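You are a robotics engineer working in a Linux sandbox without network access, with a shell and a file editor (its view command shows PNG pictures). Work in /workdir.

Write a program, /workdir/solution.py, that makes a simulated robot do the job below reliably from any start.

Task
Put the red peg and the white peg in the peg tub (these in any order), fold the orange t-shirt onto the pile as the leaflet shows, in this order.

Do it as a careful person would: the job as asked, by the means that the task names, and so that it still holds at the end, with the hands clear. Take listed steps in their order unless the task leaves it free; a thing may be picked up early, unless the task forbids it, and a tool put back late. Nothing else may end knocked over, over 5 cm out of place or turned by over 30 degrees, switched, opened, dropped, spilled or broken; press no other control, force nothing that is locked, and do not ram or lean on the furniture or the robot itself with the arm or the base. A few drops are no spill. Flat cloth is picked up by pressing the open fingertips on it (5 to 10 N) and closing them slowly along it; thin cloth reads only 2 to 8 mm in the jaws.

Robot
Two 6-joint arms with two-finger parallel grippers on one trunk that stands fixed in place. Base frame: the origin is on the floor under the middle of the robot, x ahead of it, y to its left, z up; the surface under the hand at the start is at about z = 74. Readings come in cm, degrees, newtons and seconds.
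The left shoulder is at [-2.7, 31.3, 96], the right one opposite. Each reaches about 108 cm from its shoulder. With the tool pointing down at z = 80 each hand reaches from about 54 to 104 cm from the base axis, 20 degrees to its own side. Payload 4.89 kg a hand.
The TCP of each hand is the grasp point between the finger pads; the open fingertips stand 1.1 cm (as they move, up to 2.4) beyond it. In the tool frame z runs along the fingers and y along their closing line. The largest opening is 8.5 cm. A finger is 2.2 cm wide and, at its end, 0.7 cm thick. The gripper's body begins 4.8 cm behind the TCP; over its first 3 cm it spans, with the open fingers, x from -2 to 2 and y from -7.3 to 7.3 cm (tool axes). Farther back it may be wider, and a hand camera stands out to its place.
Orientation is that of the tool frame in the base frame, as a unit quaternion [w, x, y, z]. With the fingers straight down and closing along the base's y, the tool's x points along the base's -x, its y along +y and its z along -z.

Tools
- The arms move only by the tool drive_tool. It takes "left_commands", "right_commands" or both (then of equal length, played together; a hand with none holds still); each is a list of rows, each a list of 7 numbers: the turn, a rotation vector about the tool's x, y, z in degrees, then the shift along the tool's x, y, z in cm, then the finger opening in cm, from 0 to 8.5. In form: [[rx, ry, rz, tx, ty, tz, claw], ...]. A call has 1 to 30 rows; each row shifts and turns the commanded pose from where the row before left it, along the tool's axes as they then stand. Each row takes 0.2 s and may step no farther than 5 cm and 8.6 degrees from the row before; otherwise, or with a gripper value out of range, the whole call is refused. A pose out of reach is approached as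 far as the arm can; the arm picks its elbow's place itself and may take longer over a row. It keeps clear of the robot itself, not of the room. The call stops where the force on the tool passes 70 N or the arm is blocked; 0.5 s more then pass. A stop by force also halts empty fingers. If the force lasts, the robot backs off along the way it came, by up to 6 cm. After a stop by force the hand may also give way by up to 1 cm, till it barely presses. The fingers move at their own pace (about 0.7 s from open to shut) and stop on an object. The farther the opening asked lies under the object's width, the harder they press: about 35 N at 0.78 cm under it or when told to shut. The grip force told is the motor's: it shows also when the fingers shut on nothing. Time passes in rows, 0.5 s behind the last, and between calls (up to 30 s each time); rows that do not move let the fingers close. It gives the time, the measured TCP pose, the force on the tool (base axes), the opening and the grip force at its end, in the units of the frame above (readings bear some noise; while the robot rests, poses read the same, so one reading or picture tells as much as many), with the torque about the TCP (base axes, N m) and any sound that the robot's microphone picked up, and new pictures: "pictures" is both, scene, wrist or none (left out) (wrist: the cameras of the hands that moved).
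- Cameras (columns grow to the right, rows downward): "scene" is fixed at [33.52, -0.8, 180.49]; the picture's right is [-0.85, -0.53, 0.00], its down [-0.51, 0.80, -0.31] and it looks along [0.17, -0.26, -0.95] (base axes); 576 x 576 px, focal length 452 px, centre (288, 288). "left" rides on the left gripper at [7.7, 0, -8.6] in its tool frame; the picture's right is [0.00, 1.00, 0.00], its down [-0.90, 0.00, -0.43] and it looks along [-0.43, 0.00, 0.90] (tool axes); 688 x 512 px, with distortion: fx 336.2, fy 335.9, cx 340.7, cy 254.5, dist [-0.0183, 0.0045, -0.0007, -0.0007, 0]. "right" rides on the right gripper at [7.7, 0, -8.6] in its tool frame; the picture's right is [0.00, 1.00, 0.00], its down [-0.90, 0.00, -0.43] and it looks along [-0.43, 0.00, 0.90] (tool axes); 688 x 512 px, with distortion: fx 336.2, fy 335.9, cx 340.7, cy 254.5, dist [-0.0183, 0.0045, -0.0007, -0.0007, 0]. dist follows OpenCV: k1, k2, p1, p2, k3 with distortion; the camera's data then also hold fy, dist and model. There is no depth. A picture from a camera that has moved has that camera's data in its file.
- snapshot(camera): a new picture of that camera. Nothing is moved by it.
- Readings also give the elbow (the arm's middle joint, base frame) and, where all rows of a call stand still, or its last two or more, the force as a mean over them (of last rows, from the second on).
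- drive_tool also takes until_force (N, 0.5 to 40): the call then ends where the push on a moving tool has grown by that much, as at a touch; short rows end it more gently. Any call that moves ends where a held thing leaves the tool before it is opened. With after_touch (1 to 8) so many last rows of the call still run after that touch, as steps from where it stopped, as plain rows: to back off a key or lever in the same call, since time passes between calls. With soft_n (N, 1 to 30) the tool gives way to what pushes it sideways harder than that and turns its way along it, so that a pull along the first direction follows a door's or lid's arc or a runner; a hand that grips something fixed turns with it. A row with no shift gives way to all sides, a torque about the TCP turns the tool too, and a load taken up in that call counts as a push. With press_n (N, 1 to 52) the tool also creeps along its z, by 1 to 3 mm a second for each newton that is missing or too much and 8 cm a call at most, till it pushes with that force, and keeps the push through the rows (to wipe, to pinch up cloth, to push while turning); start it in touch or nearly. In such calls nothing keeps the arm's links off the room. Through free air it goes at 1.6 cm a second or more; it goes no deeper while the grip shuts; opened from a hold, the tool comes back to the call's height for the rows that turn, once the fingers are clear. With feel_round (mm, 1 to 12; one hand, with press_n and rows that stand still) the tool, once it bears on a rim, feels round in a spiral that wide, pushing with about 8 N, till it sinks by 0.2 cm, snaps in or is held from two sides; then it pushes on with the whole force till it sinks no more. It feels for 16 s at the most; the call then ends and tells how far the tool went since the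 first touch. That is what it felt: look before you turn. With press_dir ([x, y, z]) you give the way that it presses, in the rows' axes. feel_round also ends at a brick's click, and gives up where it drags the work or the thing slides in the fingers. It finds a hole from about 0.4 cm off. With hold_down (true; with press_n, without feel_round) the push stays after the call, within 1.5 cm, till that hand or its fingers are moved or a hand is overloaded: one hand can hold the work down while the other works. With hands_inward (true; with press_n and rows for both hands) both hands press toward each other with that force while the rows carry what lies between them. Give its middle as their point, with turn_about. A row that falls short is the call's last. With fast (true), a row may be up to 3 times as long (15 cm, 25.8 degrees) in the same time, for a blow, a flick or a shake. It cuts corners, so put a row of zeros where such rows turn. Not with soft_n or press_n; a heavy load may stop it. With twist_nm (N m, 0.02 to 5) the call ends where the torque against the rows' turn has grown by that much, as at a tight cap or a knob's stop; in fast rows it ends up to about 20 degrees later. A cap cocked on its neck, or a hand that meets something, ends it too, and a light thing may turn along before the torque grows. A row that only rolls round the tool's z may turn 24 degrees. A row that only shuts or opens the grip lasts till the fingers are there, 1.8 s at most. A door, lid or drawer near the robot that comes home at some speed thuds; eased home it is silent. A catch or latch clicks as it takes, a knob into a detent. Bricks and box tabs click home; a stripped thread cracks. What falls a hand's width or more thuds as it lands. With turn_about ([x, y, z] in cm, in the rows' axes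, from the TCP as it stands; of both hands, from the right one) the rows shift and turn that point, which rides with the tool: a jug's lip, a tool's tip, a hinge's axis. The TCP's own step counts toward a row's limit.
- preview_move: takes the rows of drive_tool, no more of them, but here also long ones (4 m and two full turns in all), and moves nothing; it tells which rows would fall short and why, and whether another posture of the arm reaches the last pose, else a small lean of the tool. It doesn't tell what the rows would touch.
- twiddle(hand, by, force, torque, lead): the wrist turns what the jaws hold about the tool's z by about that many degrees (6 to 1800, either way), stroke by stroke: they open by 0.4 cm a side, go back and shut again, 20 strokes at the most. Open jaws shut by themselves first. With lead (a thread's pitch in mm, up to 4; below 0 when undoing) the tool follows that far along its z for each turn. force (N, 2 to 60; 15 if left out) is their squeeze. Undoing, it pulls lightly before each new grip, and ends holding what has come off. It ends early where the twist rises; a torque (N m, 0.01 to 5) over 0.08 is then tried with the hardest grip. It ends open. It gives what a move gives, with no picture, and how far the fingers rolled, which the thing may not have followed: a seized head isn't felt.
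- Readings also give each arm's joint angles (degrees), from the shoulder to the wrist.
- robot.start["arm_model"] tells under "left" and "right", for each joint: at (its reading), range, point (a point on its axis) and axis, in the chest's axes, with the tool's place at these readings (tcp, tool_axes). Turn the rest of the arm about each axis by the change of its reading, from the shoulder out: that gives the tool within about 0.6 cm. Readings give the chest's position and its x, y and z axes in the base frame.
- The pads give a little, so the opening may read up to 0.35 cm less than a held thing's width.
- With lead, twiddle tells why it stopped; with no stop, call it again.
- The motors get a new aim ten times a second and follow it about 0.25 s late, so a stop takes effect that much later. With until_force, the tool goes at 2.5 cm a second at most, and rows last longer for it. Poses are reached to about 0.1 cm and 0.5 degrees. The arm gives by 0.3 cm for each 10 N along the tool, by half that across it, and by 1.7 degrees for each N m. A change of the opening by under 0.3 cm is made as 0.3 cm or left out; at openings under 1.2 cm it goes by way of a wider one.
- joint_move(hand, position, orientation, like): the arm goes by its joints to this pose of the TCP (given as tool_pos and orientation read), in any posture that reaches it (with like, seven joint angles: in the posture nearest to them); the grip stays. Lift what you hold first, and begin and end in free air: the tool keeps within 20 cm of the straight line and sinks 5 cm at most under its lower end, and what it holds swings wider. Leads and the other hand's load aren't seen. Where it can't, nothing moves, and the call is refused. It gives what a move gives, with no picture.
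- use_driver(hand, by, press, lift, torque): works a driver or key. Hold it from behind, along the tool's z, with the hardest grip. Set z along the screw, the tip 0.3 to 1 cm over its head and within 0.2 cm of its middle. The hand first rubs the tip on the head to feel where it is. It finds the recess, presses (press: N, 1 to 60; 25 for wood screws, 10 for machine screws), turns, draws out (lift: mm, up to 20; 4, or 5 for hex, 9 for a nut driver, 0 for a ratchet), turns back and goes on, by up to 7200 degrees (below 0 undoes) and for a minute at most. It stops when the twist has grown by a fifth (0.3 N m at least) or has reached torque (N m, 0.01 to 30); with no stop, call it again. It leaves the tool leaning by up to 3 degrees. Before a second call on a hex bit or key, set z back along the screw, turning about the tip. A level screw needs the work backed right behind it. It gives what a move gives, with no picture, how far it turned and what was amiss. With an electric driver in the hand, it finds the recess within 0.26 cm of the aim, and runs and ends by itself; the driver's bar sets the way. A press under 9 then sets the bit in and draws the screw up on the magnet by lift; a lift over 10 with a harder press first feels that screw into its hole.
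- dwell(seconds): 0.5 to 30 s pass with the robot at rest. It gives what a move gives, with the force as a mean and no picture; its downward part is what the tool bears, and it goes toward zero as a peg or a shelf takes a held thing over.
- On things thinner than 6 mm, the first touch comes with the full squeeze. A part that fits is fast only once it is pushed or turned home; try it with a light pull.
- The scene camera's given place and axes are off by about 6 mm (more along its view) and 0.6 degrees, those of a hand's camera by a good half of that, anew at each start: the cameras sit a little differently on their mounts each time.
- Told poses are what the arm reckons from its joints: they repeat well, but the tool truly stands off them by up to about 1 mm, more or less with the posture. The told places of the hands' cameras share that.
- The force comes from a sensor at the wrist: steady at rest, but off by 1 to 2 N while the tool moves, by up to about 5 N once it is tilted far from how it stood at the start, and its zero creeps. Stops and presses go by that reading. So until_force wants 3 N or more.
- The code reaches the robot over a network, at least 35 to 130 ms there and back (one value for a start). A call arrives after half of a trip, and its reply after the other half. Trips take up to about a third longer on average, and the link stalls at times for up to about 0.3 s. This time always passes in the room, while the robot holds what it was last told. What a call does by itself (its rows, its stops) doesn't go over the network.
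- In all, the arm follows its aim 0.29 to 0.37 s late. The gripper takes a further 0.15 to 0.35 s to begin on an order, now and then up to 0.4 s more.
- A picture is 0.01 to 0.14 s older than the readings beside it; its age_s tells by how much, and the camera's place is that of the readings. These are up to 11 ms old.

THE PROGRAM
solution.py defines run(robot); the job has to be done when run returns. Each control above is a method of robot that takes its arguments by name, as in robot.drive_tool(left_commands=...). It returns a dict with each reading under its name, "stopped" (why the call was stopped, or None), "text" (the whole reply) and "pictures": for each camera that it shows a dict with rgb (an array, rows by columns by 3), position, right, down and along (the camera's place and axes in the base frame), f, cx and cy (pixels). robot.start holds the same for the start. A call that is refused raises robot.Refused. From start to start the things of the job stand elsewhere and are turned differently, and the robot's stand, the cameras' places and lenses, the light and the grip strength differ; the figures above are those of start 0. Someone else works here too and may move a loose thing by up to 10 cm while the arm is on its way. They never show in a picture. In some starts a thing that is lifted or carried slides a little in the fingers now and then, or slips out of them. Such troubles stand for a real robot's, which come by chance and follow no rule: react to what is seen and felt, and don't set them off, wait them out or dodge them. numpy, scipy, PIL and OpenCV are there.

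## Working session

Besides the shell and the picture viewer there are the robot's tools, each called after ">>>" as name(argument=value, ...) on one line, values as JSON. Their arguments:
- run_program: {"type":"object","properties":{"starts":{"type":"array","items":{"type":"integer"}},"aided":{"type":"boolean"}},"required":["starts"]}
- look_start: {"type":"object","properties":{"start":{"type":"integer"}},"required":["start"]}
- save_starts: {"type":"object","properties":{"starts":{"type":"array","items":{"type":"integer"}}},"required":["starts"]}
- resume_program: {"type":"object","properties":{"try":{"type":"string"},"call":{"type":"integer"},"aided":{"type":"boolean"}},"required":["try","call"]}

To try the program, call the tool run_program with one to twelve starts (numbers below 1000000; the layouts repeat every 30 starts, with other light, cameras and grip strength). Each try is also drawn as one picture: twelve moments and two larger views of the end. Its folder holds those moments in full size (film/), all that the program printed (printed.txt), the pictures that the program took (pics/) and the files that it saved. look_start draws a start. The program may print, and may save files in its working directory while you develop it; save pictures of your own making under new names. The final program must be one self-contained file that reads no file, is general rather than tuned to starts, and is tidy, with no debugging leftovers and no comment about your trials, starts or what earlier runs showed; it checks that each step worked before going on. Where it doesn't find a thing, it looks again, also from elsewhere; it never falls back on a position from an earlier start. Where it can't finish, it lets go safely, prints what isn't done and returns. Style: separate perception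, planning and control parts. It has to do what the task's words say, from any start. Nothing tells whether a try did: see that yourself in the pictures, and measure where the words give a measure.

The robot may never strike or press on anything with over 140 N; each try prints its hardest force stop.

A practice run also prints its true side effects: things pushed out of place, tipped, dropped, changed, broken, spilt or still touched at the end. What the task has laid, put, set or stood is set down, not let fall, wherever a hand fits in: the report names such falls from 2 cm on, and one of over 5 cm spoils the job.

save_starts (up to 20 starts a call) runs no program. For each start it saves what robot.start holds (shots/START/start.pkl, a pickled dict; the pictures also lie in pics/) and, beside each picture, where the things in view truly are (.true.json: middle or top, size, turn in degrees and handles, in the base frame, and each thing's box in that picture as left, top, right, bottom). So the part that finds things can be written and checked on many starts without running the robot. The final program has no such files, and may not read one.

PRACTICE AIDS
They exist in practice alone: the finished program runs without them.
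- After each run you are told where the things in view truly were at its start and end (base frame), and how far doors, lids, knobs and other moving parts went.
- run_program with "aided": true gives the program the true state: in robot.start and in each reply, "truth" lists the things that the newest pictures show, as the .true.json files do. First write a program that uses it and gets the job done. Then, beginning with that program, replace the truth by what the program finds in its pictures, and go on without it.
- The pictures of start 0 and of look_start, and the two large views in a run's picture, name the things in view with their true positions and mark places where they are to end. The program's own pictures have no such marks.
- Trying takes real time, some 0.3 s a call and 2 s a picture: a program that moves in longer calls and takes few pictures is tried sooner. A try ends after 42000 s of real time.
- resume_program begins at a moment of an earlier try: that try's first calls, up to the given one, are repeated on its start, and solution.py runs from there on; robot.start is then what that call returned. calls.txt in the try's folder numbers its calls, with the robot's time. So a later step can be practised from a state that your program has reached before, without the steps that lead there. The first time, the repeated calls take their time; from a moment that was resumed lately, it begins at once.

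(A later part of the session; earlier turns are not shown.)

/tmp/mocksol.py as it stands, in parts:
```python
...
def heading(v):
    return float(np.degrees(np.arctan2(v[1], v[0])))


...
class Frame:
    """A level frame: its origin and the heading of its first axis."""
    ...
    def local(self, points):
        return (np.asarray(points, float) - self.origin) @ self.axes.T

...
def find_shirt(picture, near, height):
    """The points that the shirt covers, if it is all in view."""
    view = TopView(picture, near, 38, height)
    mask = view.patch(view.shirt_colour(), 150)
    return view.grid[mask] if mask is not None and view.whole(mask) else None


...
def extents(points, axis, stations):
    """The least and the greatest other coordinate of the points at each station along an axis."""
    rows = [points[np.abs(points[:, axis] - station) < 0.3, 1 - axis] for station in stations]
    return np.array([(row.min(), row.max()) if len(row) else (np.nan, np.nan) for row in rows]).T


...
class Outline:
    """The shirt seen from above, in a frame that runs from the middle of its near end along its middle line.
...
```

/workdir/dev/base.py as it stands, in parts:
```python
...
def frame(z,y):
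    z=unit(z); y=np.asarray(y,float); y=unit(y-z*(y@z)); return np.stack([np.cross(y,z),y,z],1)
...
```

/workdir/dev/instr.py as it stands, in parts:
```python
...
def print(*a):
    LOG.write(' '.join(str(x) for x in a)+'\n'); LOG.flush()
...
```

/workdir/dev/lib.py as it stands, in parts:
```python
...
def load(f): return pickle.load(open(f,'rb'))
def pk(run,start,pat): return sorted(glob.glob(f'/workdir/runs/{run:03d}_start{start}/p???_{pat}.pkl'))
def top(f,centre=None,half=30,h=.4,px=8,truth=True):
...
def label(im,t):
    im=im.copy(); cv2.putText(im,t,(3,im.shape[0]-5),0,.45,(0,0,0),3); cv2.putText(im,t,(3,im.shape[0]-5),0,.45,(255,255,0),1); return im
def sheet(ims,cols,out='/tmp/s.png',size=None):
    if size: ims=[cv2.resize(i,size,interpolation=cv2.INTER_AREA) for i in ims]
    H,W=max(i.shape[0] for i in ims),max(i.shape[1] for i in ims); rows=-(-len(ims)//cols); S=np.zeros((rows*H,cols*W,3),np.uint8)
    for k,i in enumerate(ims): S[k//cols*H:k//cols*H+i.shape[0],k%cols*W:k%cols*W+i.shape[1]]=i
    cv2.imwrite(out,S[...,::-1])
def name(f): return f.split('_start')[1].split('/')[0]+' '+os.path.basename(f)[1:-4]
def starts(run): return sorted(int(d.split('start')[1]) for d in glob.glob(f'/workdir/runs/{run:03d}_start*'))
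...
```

View /tmp/s.png

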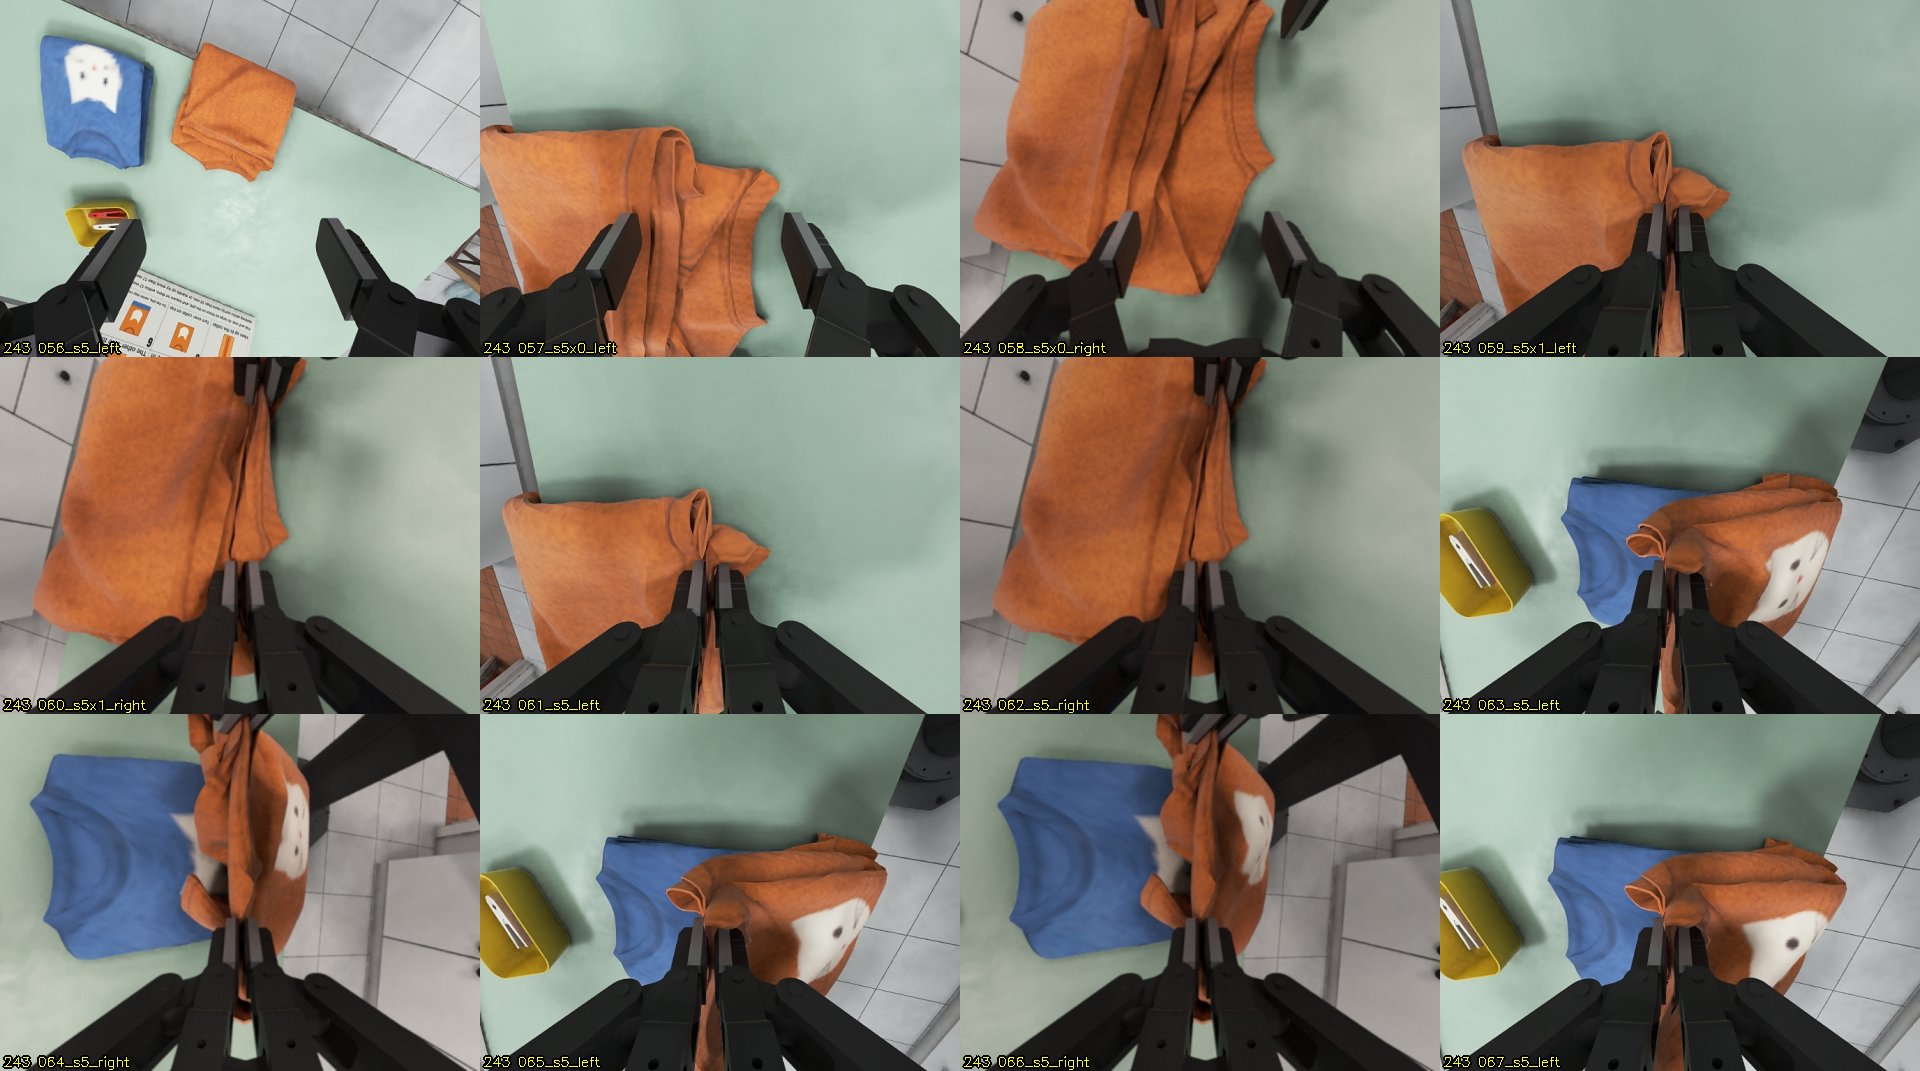

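```bash
cd /workdir; cat > /tmp/t4.py <<'E'
from lib import *
ims=[]
for s in starts(16):
    hi=lambda pat,h:[f for f in pk(16,s,pat) if 'scene' not in f and load(f)['spots'][f.split('_')[-1][:-4]][2]>h]
    s3,s4=hi('s3_*',22),hi('s4_*',25)
    for f in (s3[0],s4[0],s4[-1]):
        T=load(f)['truth'].get('orange t-shirt'); c=np.mean(T['corners'],0)[:2]
        ims.append(label(top(f,centre=c,half=25,px=6.4,h=.8),name(f)))
sheet(ims,6)
E
dev/py /tmp/t4.py
```

```text
(no output)
```

View /tmp/s.png

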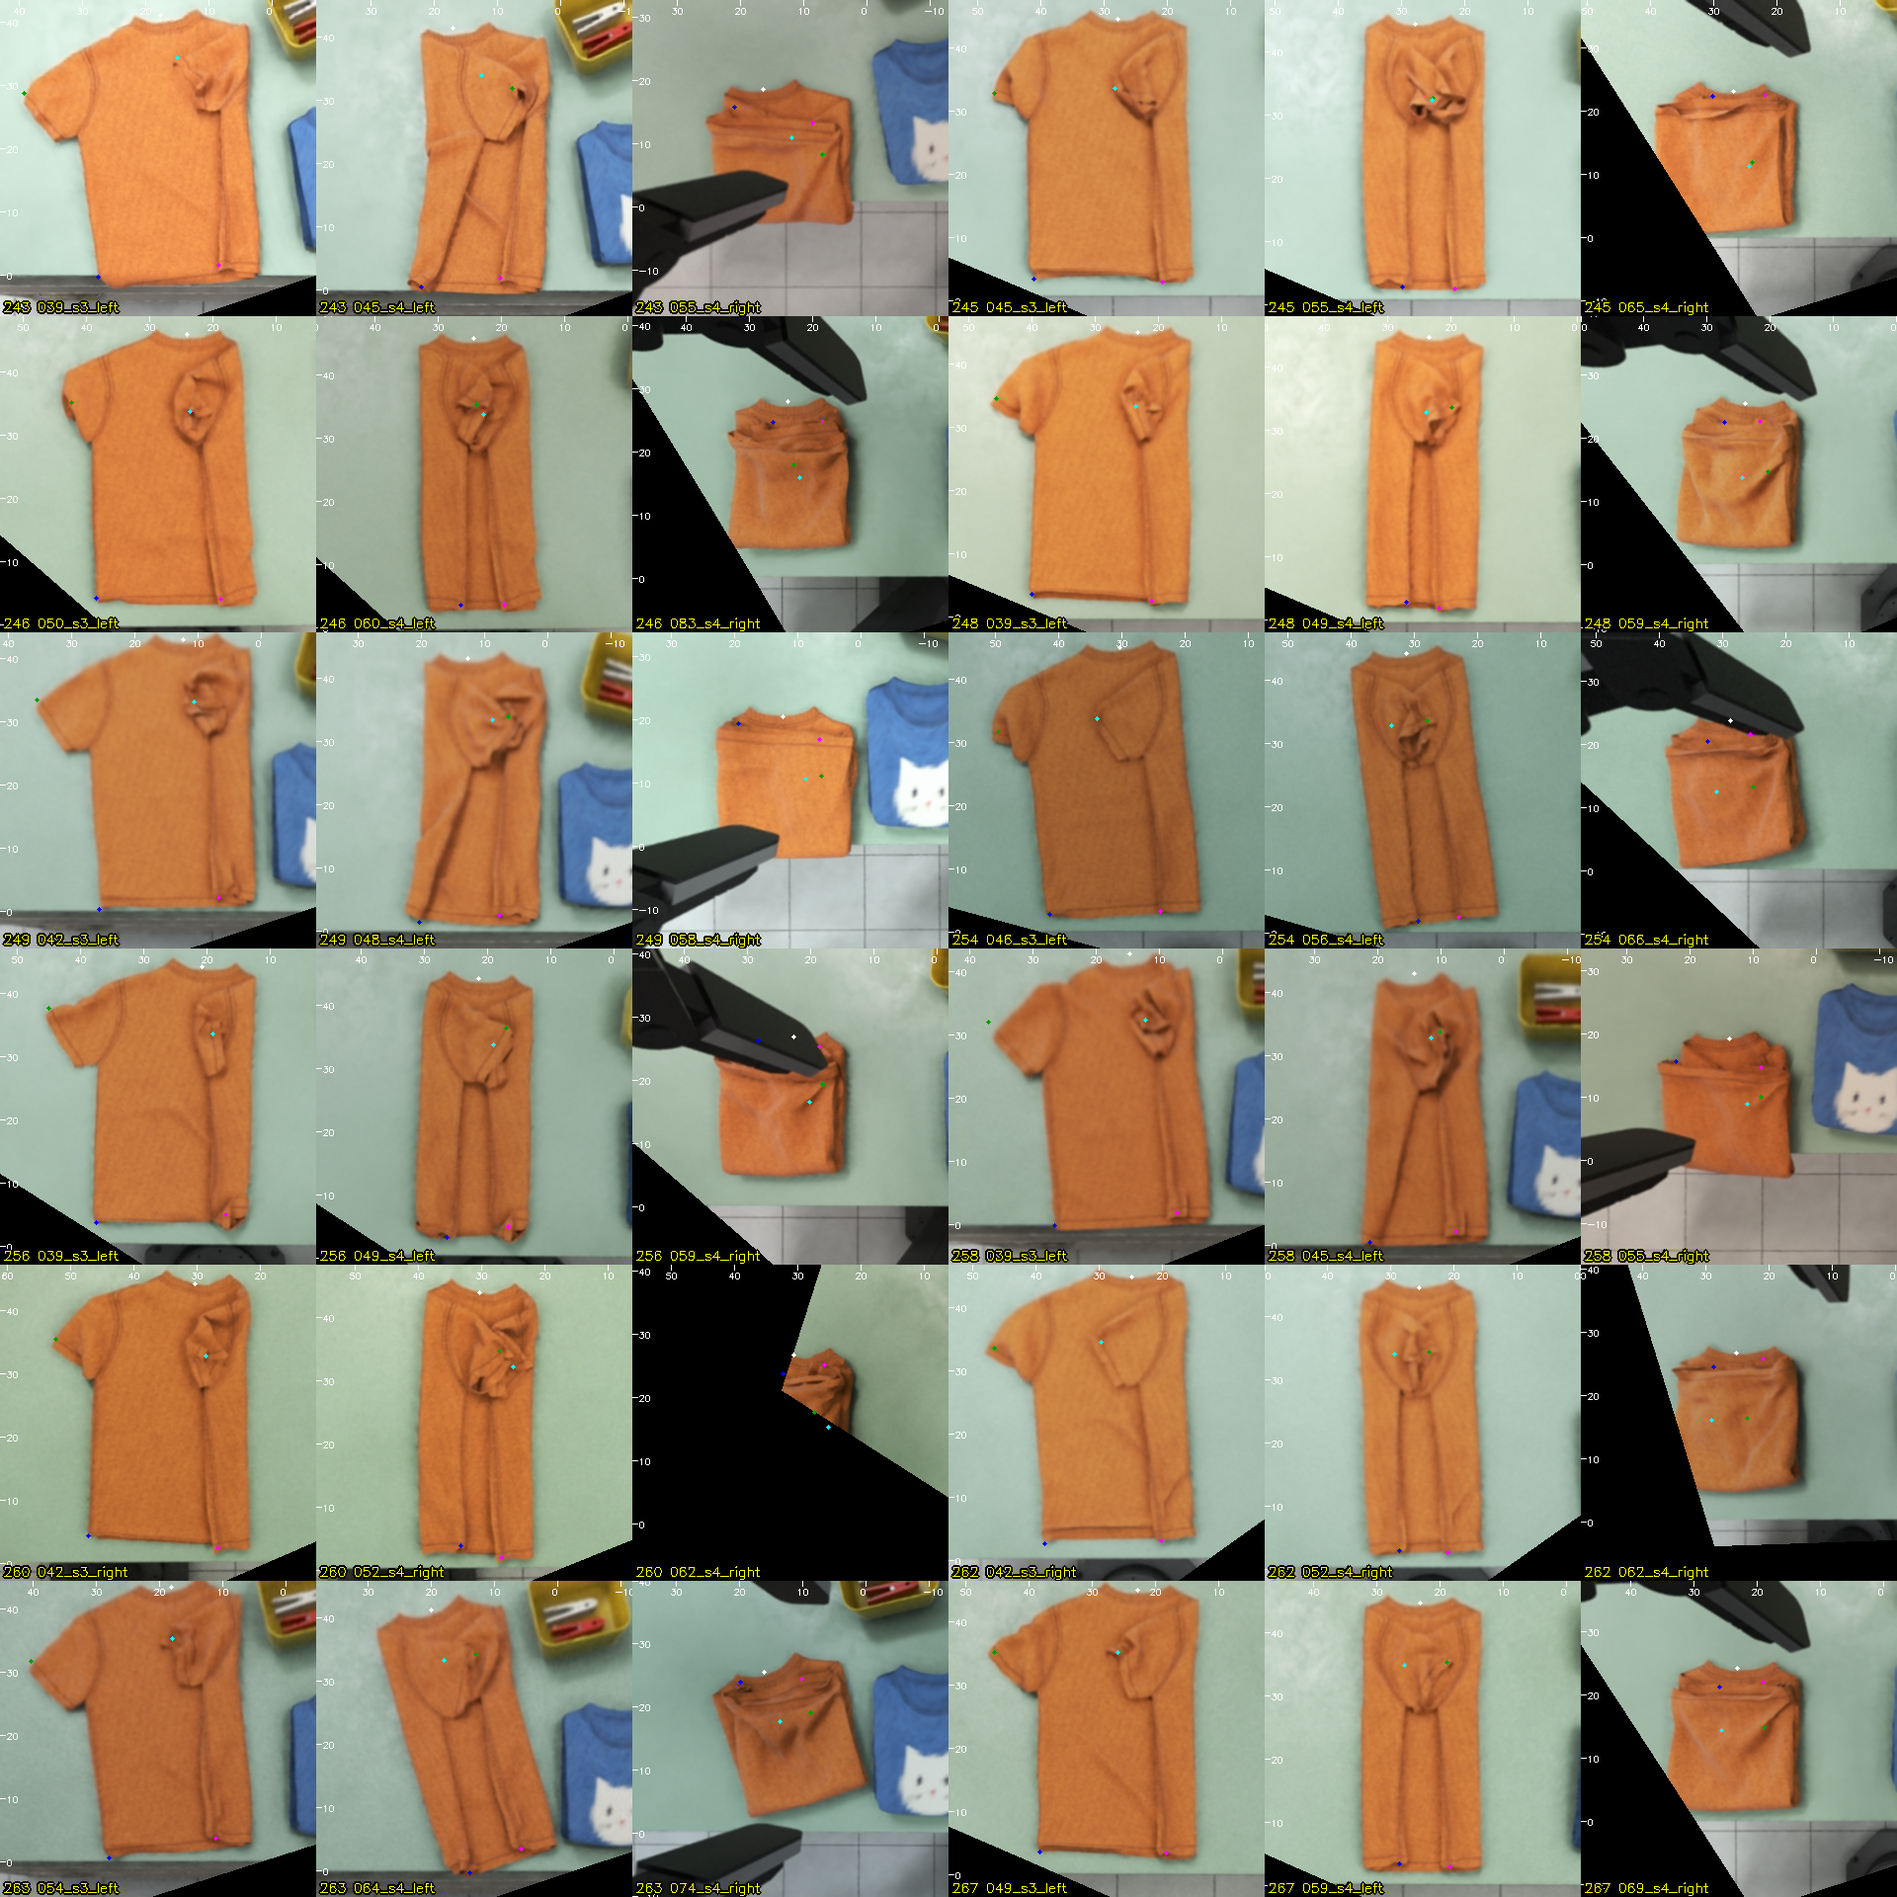

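```bash
cd /workdir; for s in 243 249 258 263; do echo == $s; awk '/truth s2/{l=$0} /NECK/&&!f{f=1; print l} f' runs/016_start$s/log.txt | awk '/plan s4/{exit} 1' | grep -vE 'picture' | grep -E 'NECK|MEAS|plan|left \[|right \[|press_n|3.5\}|1.5\}|STRIP' | cut -c1-200; done
```

```text
== 243
NECK [1.2, 26.4] -0.1 turn -0.2
   plan s3 2.5 cost 9.4 pen 0 {'r': [33.9, 5.3, 269.9], 'l': [4.0, 11.3, 269.9]} to [22.9, 12.3, -0.1] 3.9s
  t=169.3 real=2600 n=12 {'press_n': 7.0}  r:[34.0, 5.5, 0.2, 0.2, 4.1, 5.3] w=0.19 F=[1.5, 0.1, 6.7] l:[4.1, 11.4, 0.2, -0.1, 0.2, 5.0] w=0.24 F=[-0.3, 0.7, 7.3]
MEAS s3 [-1.3, 11.3] 8.4 len 43.2 
     left [15.0, 15.9, 15.9, 15.9, 15.9, 15.8, 19.8, 22.4, 22.9, 16.9, 7.0] 
     right [-9.5, -10.2, -10.4, -10.6, -10.8, -10.9, -11.0, -11.9, -12.5, -13.1, -6.6]
NECK [-1.3, 11.3] 7.6 turn -0.8
   plan s3 2.5 cost 75.4 pen 60 {'l': [27.5, 38.5, 97.6]} to [20.1, 14.2, 7.6] 5.3s
  t=202.3 real=3297 n=12 {'press_n': 7.0}  l:[28.7, 38.5, 0.1, 7.4, 44.9, 0.4] w=0.27 F=[-0.9, -1.3, 11.3]
STRIP 19.5
MEAS s3 [-0.5, 12.5] 1.8 len 42.8 
     left [11.6, 10.5, 9.8, 9.1, 8.3, 7.8, 8.1, 7.9, 8.0, 8.3] 
     right [-9.4, -10.1, -10.2, -10.4, -10.5, -10.6, -10.7, -11.3, -11.6, -11.5]
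MEAS s4 [-0.4, 12.8] -1.9 len 42.7 
     left [11.2, 10.4, 10.1, 9.4, 9.2, 9.1, 9.4, 9.8, 10.1, 10.4] 
     right [-9.6, -9.9, -9.9, -9.8, -9.7, -9.5, -9.4, -9.4, -9.7, -9.4]
== 249
NECK [2.8, 23.7] 0.3 turn -0.3
   plan s3 2.5 cost 6.2 pen 0 {'r': [33.1, 4.5, 270.3], 'l': [5.0, 9.1, 270.3]} to [23.7, 10.2, 0.3] 3.8s
  t=191.8 real=3880 n=12 {'press_n': 7.0}  r:[33.2, 4.6, 0.3, 0.2, 0.1, 5.5] w=0.24 F=[0.9, 1.2, 6.8] l:[5.2, 9.3, 0.1, 0.4, 0.6, 5.6] w=0.24 F=[0.7, 1.0, 7.8]
MEAS s3 [0.9, 9.6] 4.5 len 43.0 
     left [15.9, 15.9, 15.7, 15.8, 15.9, 15.8, 19.3, 22.0, 23.3, 17.2, 6.4] 
     right [-8.5, -8.8, -9.0, -9.1, -9.2, -9.5, -9.4, -9.9, -10.4, -10.7, -6.6]
NECK [0.9, 9.6] 3.5 turn -1.0
   plan s3 2.5 cost 72.4 pen 60 {'l': [32.1, 34.6, 93.5]} to [22.4, 10.9, 3.5] 6.0s
  t=223.4 real=4683 n=12 {'press_n': 7.0}  l:[33.0, 34.6, 0.1, 3.5, 40.2, -2.8] w=0.2 F=[-1.1, -2.6, 10.0]
STRIP 17.7
MEAS s3 [1.2, 10.4] 0.0 len 43.0 
     left [12.1, 11.3, 10.7, 9.7, 9.7, 9.3, 9.1, 9.3, 9.1, 8.9] 
     right [-8.7, -8.9, -8.7, -8.7, -8.9, -9.1, -8.9, -9.5, -9.9, -9.7]
MEAS s4 [1.4, 11.8] -3.2 len 43.0 
     left [10.8, 10.0, 9.7, 9.1, 9.1, 9.1, 9.2, 9.6, 9.4, 9.6] 
     right [-10.0, -10.0, -9.6, -9.4, -9.3, -9.3, -8.9, -9.3, -9.5, -9.0]
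== 258
NECK [0.6, 25.3] 2.0 turn -0.8
   plan s3 2.5 cost 17.3 pen 0 {'r': [34.1, 8.0, 272.0], 'l': [4.0, 10.6, 272.0]} to [22.5, 12.4, 2.0] 3.3s
  t=182.0 real=3078 n=12 {'press_n': 7.0}  r:[34.4, 8.2, 0.4, 1.7, 20.0, 6.0] w=0.28 F=[1.9, 0.7, 8.1] l:[4.1, 10.7, 0.2, 1.9, 0.1, 5.3] w=0.23 F=[-0.2, 0.5, 8.2]
MEAS s3 [-0.2, 11.0] 5.1 len 42.9 
     left [15.5, 15.6, 15.4, 15.5, 15.5, 15.6, 18.4, 21.4, 21.5, 16.7] 
     right [-9.0, -9.3, -9.5, -9.5, -9.2, -9.0, -8.9, -9.1, -9.4, -9.4]
NECK [-0.2, 11.0] 4.8 turn -0.3
   plan s3 2.5 cost 84.9 pen 60 {'l': [29.8, 35.4, 94.8]} to [21.2, 12.8, 4.8] 2.9s
  t=218.9 real=4056 n=12 {'press_n': 7.0}  l:[31.4, 35.7, 0.1, 19.5, 47.6, 11.6] w=0.28 F=[0.6, -2.0, 13.5]
STRIP 16.0
MEAS s3 [0.1, 11.6] 3.3 len 42.7 
     left [10.9, 10.5, 9.8, 9.4, 9.0, 8.6, 8.3, 7.9, 7.5, 6.8] 
     right [-8.9, -9.4, -9.4, -9.4, -9.1, -8.9, -8.9, -9.6, -9.6, -9.4]
MEAS s4 [0.0, 12.4] 0.3 len 43.0 
     left [10.2, 9.7, 9.5, 9.3, 9.1, 8.9, 8.8, 8.6, 8.4, 8.0] 
     right [-9.6, -9.9, -9.7, -9.5, -9.1, -8.7, -8.4, -8.6, -8.6, -8.2]
== 263
NECK [3.6, 28.2] 2.5 turn 0.1
   plan s3 2.5 cost 6.0 pen 0 {'r': [34.9, 8.6, 272.5], 'l': [7.5, 13.6, 272.5]} to [25.6, 14.9, 2.5] 4.0s
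  t=260.4 real=5417 n=12 {'press_n': 7.0}  r:[34.9, 8.8, 0.2, 2.4, -0.1, 5.0] w=0.23 F=[-1.4, -1.7, 8.1] l:[7.6, 13.8, 0.1, 2.6, -0.2, 5.2] w=0.52 F=[0.5, 0.1, 8.2]
MEAS s3 [2.0, 12.9] 7.7 len 42.7 
     left [15.7, 15.7, 15.6, 15.7, 15.7, 15.6, 19.6, 22.5, 21.8, 16.7] 
     right [-7.8, -8.3, -8.5, -8.6, -8.7, -8.9, -9.0, -9.6, -10.3, -11.0]
NECK [2.0, 12.9] 7.2 turn -0.5
   plan s3 2.5 cost 41.6 pen 0 {'l': [30.5, 39.7, 97.2], 'r': [3.3, 28.1, 97.2]} to [23.2, 15.6, 7.2] 3.1s
  t=294.3 real=5970 n=12 {'press_n': 7.0}  l:[30.9, 39.6, 0.0, 7.3, 24.6, -1.8] w=0.23 F=[-0.9, -1.5, 7.8] r:[4.3, 28.8, 0.1, 36.9, 41.2, 25.7] w=0.33 F=[-0.1, -1.9, 11.0]
STRIP 18.7
STRIP 9.0
MEAS s3 [1.5, 7.3] 17.9 len 42.8 
     left [9.7, 10.2, 10.3, 10.2, 10.2, 10.1, 9.9, 9.6, 9.6, 9.4] 
     right [-7.8, -8.2, -8.4, -8.4, -8.4, -8.7, -8.9, -9.6, -10.5, -10.9]
MEAS s4 [1.1, 8.5] 16.1 len 42.7 
     left [8.6, 9.0, 9.3, 9.4, 9.4, 9.5, 9.4, 9.3, 9.3, 9.2] 
     right [-9.0, -9.3, -9.3, -9.3, -9.3, -9.2, -9.4, -9.9, -10.7, -11.0]
```

```bash
cd /workdir; diff old/src_015/35_moves.py src/35_moves.py | head -80; ls old; cat > /tmp/t5.py <<'E'
from lib import *
import re
for run in (14,15,16):
  for s in starts(run):
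    hi=lambda pat,h:[f for f in pk(run,s,pat) if 'scene' not in f and load(f)['spots'][f.split('_')[-1][:-4]][2]>h and load(f)['spots'][f.split('_')[-1][:-4]][0]<50]
    s2,s3,s4=hi('s2_*',22),hi('s3_*',22),hi('s4_*',25)
    if not(s2 and s3 and s4): continue
    out=[]
    T0=load(s2[-1])['truth'].get('orange t-shirt')
    for k,f in enumerate((s3[0],s4[0])):
        p=load(f); T=p['truth'].get('orange t-shirt')
        if T is None: continue
        pts=find_shirt(p,np.mean(T['corners'],0)[:2],.5)
        if pts is None: continue
        neck=np.array(T['neck'][:2])
        if k==0:
            ang=heading(neck-(np.array(T['own_corners'][1][:2])))
            ang+=np.degrees(np.arcsin(15.3/np.linalg.norm(neck-T['own_corners'][1][:2])))
        else: ang=Outline(pts,0,35).frame.angle
        F=Frame(neck,ang); r,l=extents(F.local(pts),0,np.array([-4,-8,-14,-22,-30,-38.]))
        out+=[f'ang {ang:5.1f}','R',np.round(-r,1)]+(['L',np.round(l,1)] if k else [f"moved {T0['neck'][1]-neck[1]:5.1f} {T0['own_corners'][1][1]-T['own_corners'][1][1]:5.1f}"])
    print(run,s,s%30,*out)
E
dev/py /tmp/t5.py
```

```text
8c8
< SLEEVE_SPAN, HEM_SPAN = 41.0, 28.0
---
> SLEEVE_SPAN, HEM_SPAN = 40.3, 28.0
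12c12
< LEAST_FLAP, MOST_BULGE = 4.0, 1.7
---
> LEAST_FLAP = 4.0
14c14,15
< CARRY_SIDE, CARRY_INSET = 6.1, 5.5
---
> CARRY_SIDE, CARRY_INSET = 6.1, 5.6
> PACKET_HEIGHT = 1.3
48a50,54
> def shifted(leg, shifts):
>     """A planned leg with each hand's spots moved level by that hand's shift."""
>     return {hand: spots + [*shifts[hand], 0, 0, 0, 0] for hand, spots in leg.items()}
> 
> 
75,77d80
<         lift = abreast(line, 34, [(end - 14, 38)], turn)
<         for hand, hold in holds.items():
<             lift[hand].insert(0, Key(hold.point + 2 * SIDE[hand] * towards(across), 14))
81,83c84,87
<         spread = abreast(line, SLEEVE_SPAN + 4, [(end - 14, 38)], turn, steady=30)
<         yield Move(holds, {'lift': lift, 'spread': spread, 'lay': lay}, Place(line.moved([end - 6, 0]), 26, 0.8),
<                    24 - end + 2 * aside)
---
>         legs = {'rise': {hand: [Key(hold.point + 2 * SIDE[hand] * towards(across), 14)] for hand, hold in holds.items()},
>                 'lift': abreast(line, 30, [(end - 14, 38)], turn),
>                 'spread': abreast(line, SLEEVE_SPAN, [(end - 14, 38)], turn, steady=30), 'lay': lay}
>         yield Move(holds, legs, Place(line.moved([end - 6, 0]), 26, 0.8), 24 - end + 2 * aside)
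102c106
<                         edge.angle + 180, 2.2) for hand, corner in zip(HANDS, corners)}
---
>                         edge.angle + 180, 2.2, least=0.17) for hand, corner in zip(HANDS, corners)}
107,110c111,112
<         lift = abreast(line, HEM_SPAN, [(12, 44)], turn)
<         for hand, hold in holds.items():
<             lift[hand].insert(0, Key(hold.point + edge.outer([5, 0]), 14))
<         legs = {'lift': lift, 'back': abreast(ahead, HEM_SPAN, path[:1], turn),
---
>         legs = {'rise': {hand: [Key(hold.point + edge.outer([5, 0]), 14)] for hand, hold in holds.items()},
>                 'lift': abreast(line, HEM_SPAN, [(12, 44)], turn), 'back': abreast(ahead, HEM_SPAN, path[:1], turn),
124c126
<                  Key(crease.outer(start + [0.69 * high - 1 - V.get('more', 2.4) * (abs(wrap(crease.angle)) > 45), 0]), 1.25 * high, steady=2)]
---
>                  Key(crease.outer(start + [0.69 * high - 1 - 2.4 * (abs(wrap(crease.angle)) > 45), 0]), 1.25 * high, steady=2)]
142c144
<     stations = {'sleeve': [tip - back for back in V.get('places', (0, 3, 6, 10)) if tip - back > 18], 'hem': [hem]}
---
>     stations = {'sleeve': [tip - back for back in (0, 3, 6, 10) if tip - back > 18], 'hem': [hem]}
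154c156
<         choices += [([V.get('first', 'sleeve')], 60), (['hem'], 200)]
---
>         choices += [(['sleeve'], 60), (['hem'], 200)]
164c166,167
<                 goal = flat * [-1, 1] + [-0.4 if len(parts) > 1 else V.get('over', (1.0, 0.6))[part == 'hem'], 0]
---
>                 over = 0.8 if len(parts) == 1 else 1.0 if part == 'sleeve' and side < 0 else -0.4
>                 goal = flat * [-1, 1] + [over, 0]
169,187c172
<                        penalty + 12 * sum(rank for rank, _ in places))
< 
< 
< def bulge(shirt, side, half_width):
<     """Where a folded side stands out most beyond its crease, and by how much."""
<     stations = np.arange(1, shirt.length - 4)
<     over = np.convolve(np.nan_to_num(shirt.edge(side, stations) - half_width), np.ones(5) / 5, 'valid')
<     return float(np.average(stations[2:-2], weights=np.exp(8 * (over - over.max())))), float(over.max())
< 
< 
< def tuck_moves(shirt, side, half_width):
<     """Draws the top layer of a flap inward where its crease bulges."""
<     along, over = bulge(shirt, side, half_width)
<     way = towards(shirt.frame.angle - 90 * side)
<     hold = Hold(shirt.frame.outer([along, side * (half_width + over - 2.0)]), 1.2, heading(-way), 2.6, slack=30)
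<     travel = (over - 1.0) / 0.55 + 1.0
<     keys = [Key(hold.point + travel / 2 * way, 2.4, steady=10), Key(hold.point + travel * way, 1.4, steady=10)]
<     for hand in HANDS:
solution_009.py
src_009
src_010
src_011
src_012
src_013
src_014
src_015
src_016
14 180 0 ang   0.2 R [17.3 21.7 22.5 16.7 16.6 16.4] moved   0.0   0.0 ang  -0.2 R [10.9 11.1 10.7 10.5 10.6 10.6] L [7.5 7.5 7.7 7.7 7.6 7. ]
14 181 1 ang  -2.4 R [12.9 20.7 21.9 15.3 15.4 15.6] moved   0.0   0.0 ang  -1.1 R [11.2 11.7 10.6 10.1 10.1 11.1] L [7.  7.3 7.2 7.3 6.7 5.7]
14 182 2 ang   1.1 R [15.8 18.3 18.4 15.4 15.1 14.1] moved   0.0   0.0 ang   8.8 R [9.5 9.4 9.  8.6 8.  7.4] L [10.5 11.3 10.8  9.6  9.6  9.4]
14 184 4 ang  -1.8 R [18.2 20.1 18.7 16.  16.2 16.2] moved   0.0   0.0 ang  -1.8 R [10.6 10.5 10.5 10.3 10.6 10.6] L [7.5 7.7 7.7 8.1 8.  7.6]
14 186 6 ang  -0.5 R [16.1 18.4 17.2 14.9 15.  14.8] moved   0.0   0.0 ang  -2.2 R [9.1 9.2 8.9 8.8 9.1 8.6] L [8.9 9.4 9.6 9.7 9.8 9.1]
14 187 7 ang   0.5 R [17.3 20.7 19.7 15.6 15.1 14.9] moved   0.0   0.0 ang  13.3 R [10.4 10.8 10.7 11.  10.3  nan] L [6.4 5.2 4.4 4.3 4.8 nan]
14 190 10 ang  -1.2 R [15.4 22.9 20.  15.2 15.2 15.3] moved   0.0   0.0 ang   0.5 R [8.5 8.8 8.6 8.7 9.  9.4] L [8.9 8.8 8.6 8.9 9.2 9.2]
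14 193 13 ang  -1.5 R [15.2 18.1 19.1 15.7 15.9 15.9] moved   0.0   0.0 ang   0.4 R [8.1 8.  7.6 7.7 7.9 8. ] L [ 9.6  9.8  9.8 10.1 10.1 10.2]
14 194 14 ang  -2.7 R [16.8 18.6 18.1 15.5 15.7 16. ] moved   0.0   0.0 ang   0.4 R [8.2 8.  7.6 7.5 7.4 7.4] L [10.8 11.  11.1 11.1 11.  10.4]
14 197 17 ang  -1.9 R [14.7 19.  19.4 15.7 15.7 15.8] moved   0.0   0.0 ang  -0.1 R [7.1 7.7 7.7 7.8 7.8 7.6] L [ 9.9 10.3 10.1 10.  10.   9.8]
14 205 25 ang  -0.9 R [16.5 21.2 19.3 16.  16.  15.7] moved   0.0   0.0 ang   2.0 R [10.4 10.4 10.6 11.1 11.3 11.4] L [6.7 7.  7.4 7.9 8.2 7.2]
14 209 29 ang  -5.8 R [17.1 18.1 16.5 15.9 16.3 15.1] moved   0.0   0.0 ang   0.6 R [8.8 8.1 7.7 7.8 7.9 7.6] L [ 9.8 10.3 10.6 10.8 10.9 10.2]
15 210 0 ang  38.5 R [  4.1   7.    8.9   0.1  -5.2 -13.3] moved   0.0   0.0 ang -13.6 R [14.3 14.4 14.5 14.  13.5 11.6] L [4.2 5.1 4.7 4.4 4.5 3.9]
15 211 1 ang  -0.3 R [13.7 21.2 21.2 15.2 15.2 15.7] moved   0.0   0.0 ang   0.4 R [11.3 11.9 11.1 11.  11.2 11.1] L [6.9 6.5 6.5 6.8 6.8 6.3]
15 212 2 ang   1.3 R [12.3 18.2 17.9 13.7 13.4 12.8] moved   0.0   0.0 ang   4.5 R [8.8 9.3 9.6 9.6 9.3 8.5] L [9.5 9.2 9.1 9.1 8.7 9.6]
15 214 4 ang  -0.3 R [16.8 23.  21.3 16.3 16.5 16.6] moved   0.0   0.0 ang -11.0 R [13.6 14.8 14.1 14.4 14.6 14.3] L [5.8 4.8 4.2 4.7 4.8 4.3]
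15 217 7 ang  -1.6 R [16.  20.3 17.9 14.7 15.1 14.9] moved   0.0   0.0 ang   1.0 R [11.9 11.2 10.9 11.4 11.4 11.3] L [6.3 6.2 6.5 7.4 7.2 6.9]
15 220 10 ang   1.4 R [16.8 19.3 18.1 14.9 14.7 14.7] moved   0.0   0.0 ang   0.4 R [9.  8.4 7.7 7.9 8.2 7.8] L [ 8.8  9.   9.5 10.1 10.2  9.4]
15 222 12 ang   0.4 R [15.2 20.  20.6 15.9 16.  16. ] moved   0.0   0.0 ang   2.2 R [10.4 10.   9.6  9.7 10.   9.5] L [8.5 8.6 8.6 8.9 8.6 8.6]
15 227 17 ang  -3.4 R [17.8 22.9 20.  15.9 16.2 16.1] moved   0.0   0.0 ang   0.1 R [11.  11.4 10.8 10.4 10.6 10.2] L [8.4 8.4 8.4 8.2 8.  7.8]
15 230 20 ang  -1.6 R [16.3 18.2 17.5 15.6 15.8 15.6] moved   0.0   0.0 ang  -1.8 R [9.6 9.6 9.2 9.4 9.5 9.3] L [7.8 7.8 7.9 8.  8.  7.7]
15 236 26 ang  -1.4 R [17.1 20.  18.3 15.1 15.7 15.9] moved   0.0   0.0 ang   6.2 R [6.8 6.6 6.3 6.5 6.8 6.5] L [11.5 11.6 11.8 11.9 12.  11.8]
15 239 29 ang   0.2 R [13.2 18.2 17.2 14.3 14.7 15.1] moved   0.0   0.0 ang   6.1 R [12.1 11.5 10.   8.6  7.7  7.7] L [10.  10.3 10.5 10.5  9.2  7.3]
16 243 3 ang   7.8 R [13.5 12.9 11.9 11.2 10.9 10.4] moved   9.5  14.8 ang  -1.9 R [15.1 15.5 14.9 15.3 15.4 15.4] L [4.9 4.4 3.8 3.3 4.4 5.4]
16 245 5 ang   2.7 R [10.4 10.4  9.9  9.9 10.   9.8] moved  -0.2   0.6 ang   0.6 R [10.6 10.7 10.4 10.4 10.5 10.4] L [7.8 7.9 8.4 8.4 8.3 7.8]
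16 246 6 ang   1.2 R [8.3 8.6 8.7 8.9 9.5 9.7] moved   0.2   0.7 ang   1.6 R [8.2 8.5 8.6 8.6 8.7 8.9] L [8.6 8.7 8.6 8.9 9.1 8.7]
16 248 8 ang  -1.8 R [8.3 8.4 8.2 8.8 9.3 9.3] moved   0.7   0.7 ang  -1.3 R [8.2 8.3 8.  8.2 8.4 8.4] L [8.6 8.7 9.  9.2 9.2 9.2]
16 249 9 ang   2.8 R [10.2 10.2  9.6  9.6  9.4  9.4] moved  12.1  12.9 ang  -3.2 R [12.2 12.7 12.  12.4 12.5 13.1] L [6.6 6.4 6.3 6.  6.6 7.5]
16 254 14 ang   5.8 R [8.8 8.8 8.6 8.4 8.8 8.6] moved   0.3   1.0 ang   8.0 R [8.8 8.8 8.6 8.5 8.8 8.8] L [9.2 9.4 9.4 9.5 9.6 9.6]
16 256 16 ang  -2.0 R [8.3 8.5 8.3 8.4 8.5 8.6] moved   0.6   1.5 ang  -1.7 R [8.3 8.7 8.4 8.7 8.9 8.9] L [8.5 8.8 8.8 8.9 9.1 8.7]
16 258 18 ang   4.6 R [9.3 9.4 9.1 9.  9.6 9.5] moved  12.0  14.8 ang   0.2 R [ 9.6 10.  10.  10.2 11.1 11.3] L [6.4 6.8 7.  7.4 7.9 8.5]
16 260 20 ang  -2.2 R [ 9.   8.7  8.6  9.1  9.6 10.1] moved   0.7   0.9 ang  -0.6 R [9.2 8.8 8.5 8.3 8.6 8.7] L [8.8 9.  9.3 9.7 9.4 9.1]
16 262 22 ang   2.0 R [8.3 8.1 7.7 7.6 8.  8.3] moved   0.7   1.3 ang   2.2 R [8.4 8.5 8.  8.1 8.4 8.3] L [9.4 9.8 9.6 9.7 9.8 9.7]
16 263 23 ang   7.5 R [10.5 10.   8.8  8.3  8.3  7.6] moved  11.9  15.2 ang  16.0 R [10.8 10.4  9.3  9.1  9.1  9.1] L [9.4 9.5 9.6 9.7 9.5 9.1]
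16 267 27 ang  -0.1 R [9.5 9.3 9.  9.  9.2 9.2] moved   0.3   0.7 ang   0.2 R [9.6 9.6 9.  9.2 9.3 9.5] L [8.8 9.  9.  9.2 9.3 9.3]
```

```bash
cd /workdir; cat > /tmp/t4.py <<'E'
from lib import *
ims=[]; D=[]
for run in (16,15):
  for s in starts(run):
    fs=[f for f in pk(run,s,'s3x2_*') if load(f)['spots'][f.split('_')[-1][:-4]][0]>18 and load(f)['spots'][f.split('_')[-1][:-4]][2]<4 and load(f)['spots'][f.split('_')[-1][:-4]][2]>1]
    if not fs: continue
    f=fs[0]; p=load(f); sp=p['spots'][f.split('_')[-1][:-4]]; D.append(f)
    ims.append(label(top(f,centre=sp[:2]+[4,-3],half=19,px=8,h=.5),name(f)+f' {sp[3]:.0f}'))
pickle.dump(D,open('/tmp/first.pkl','wb'))
sheet(ims,6)
E
dev/py /tmp/t4.py
```

```text
(no output)
```

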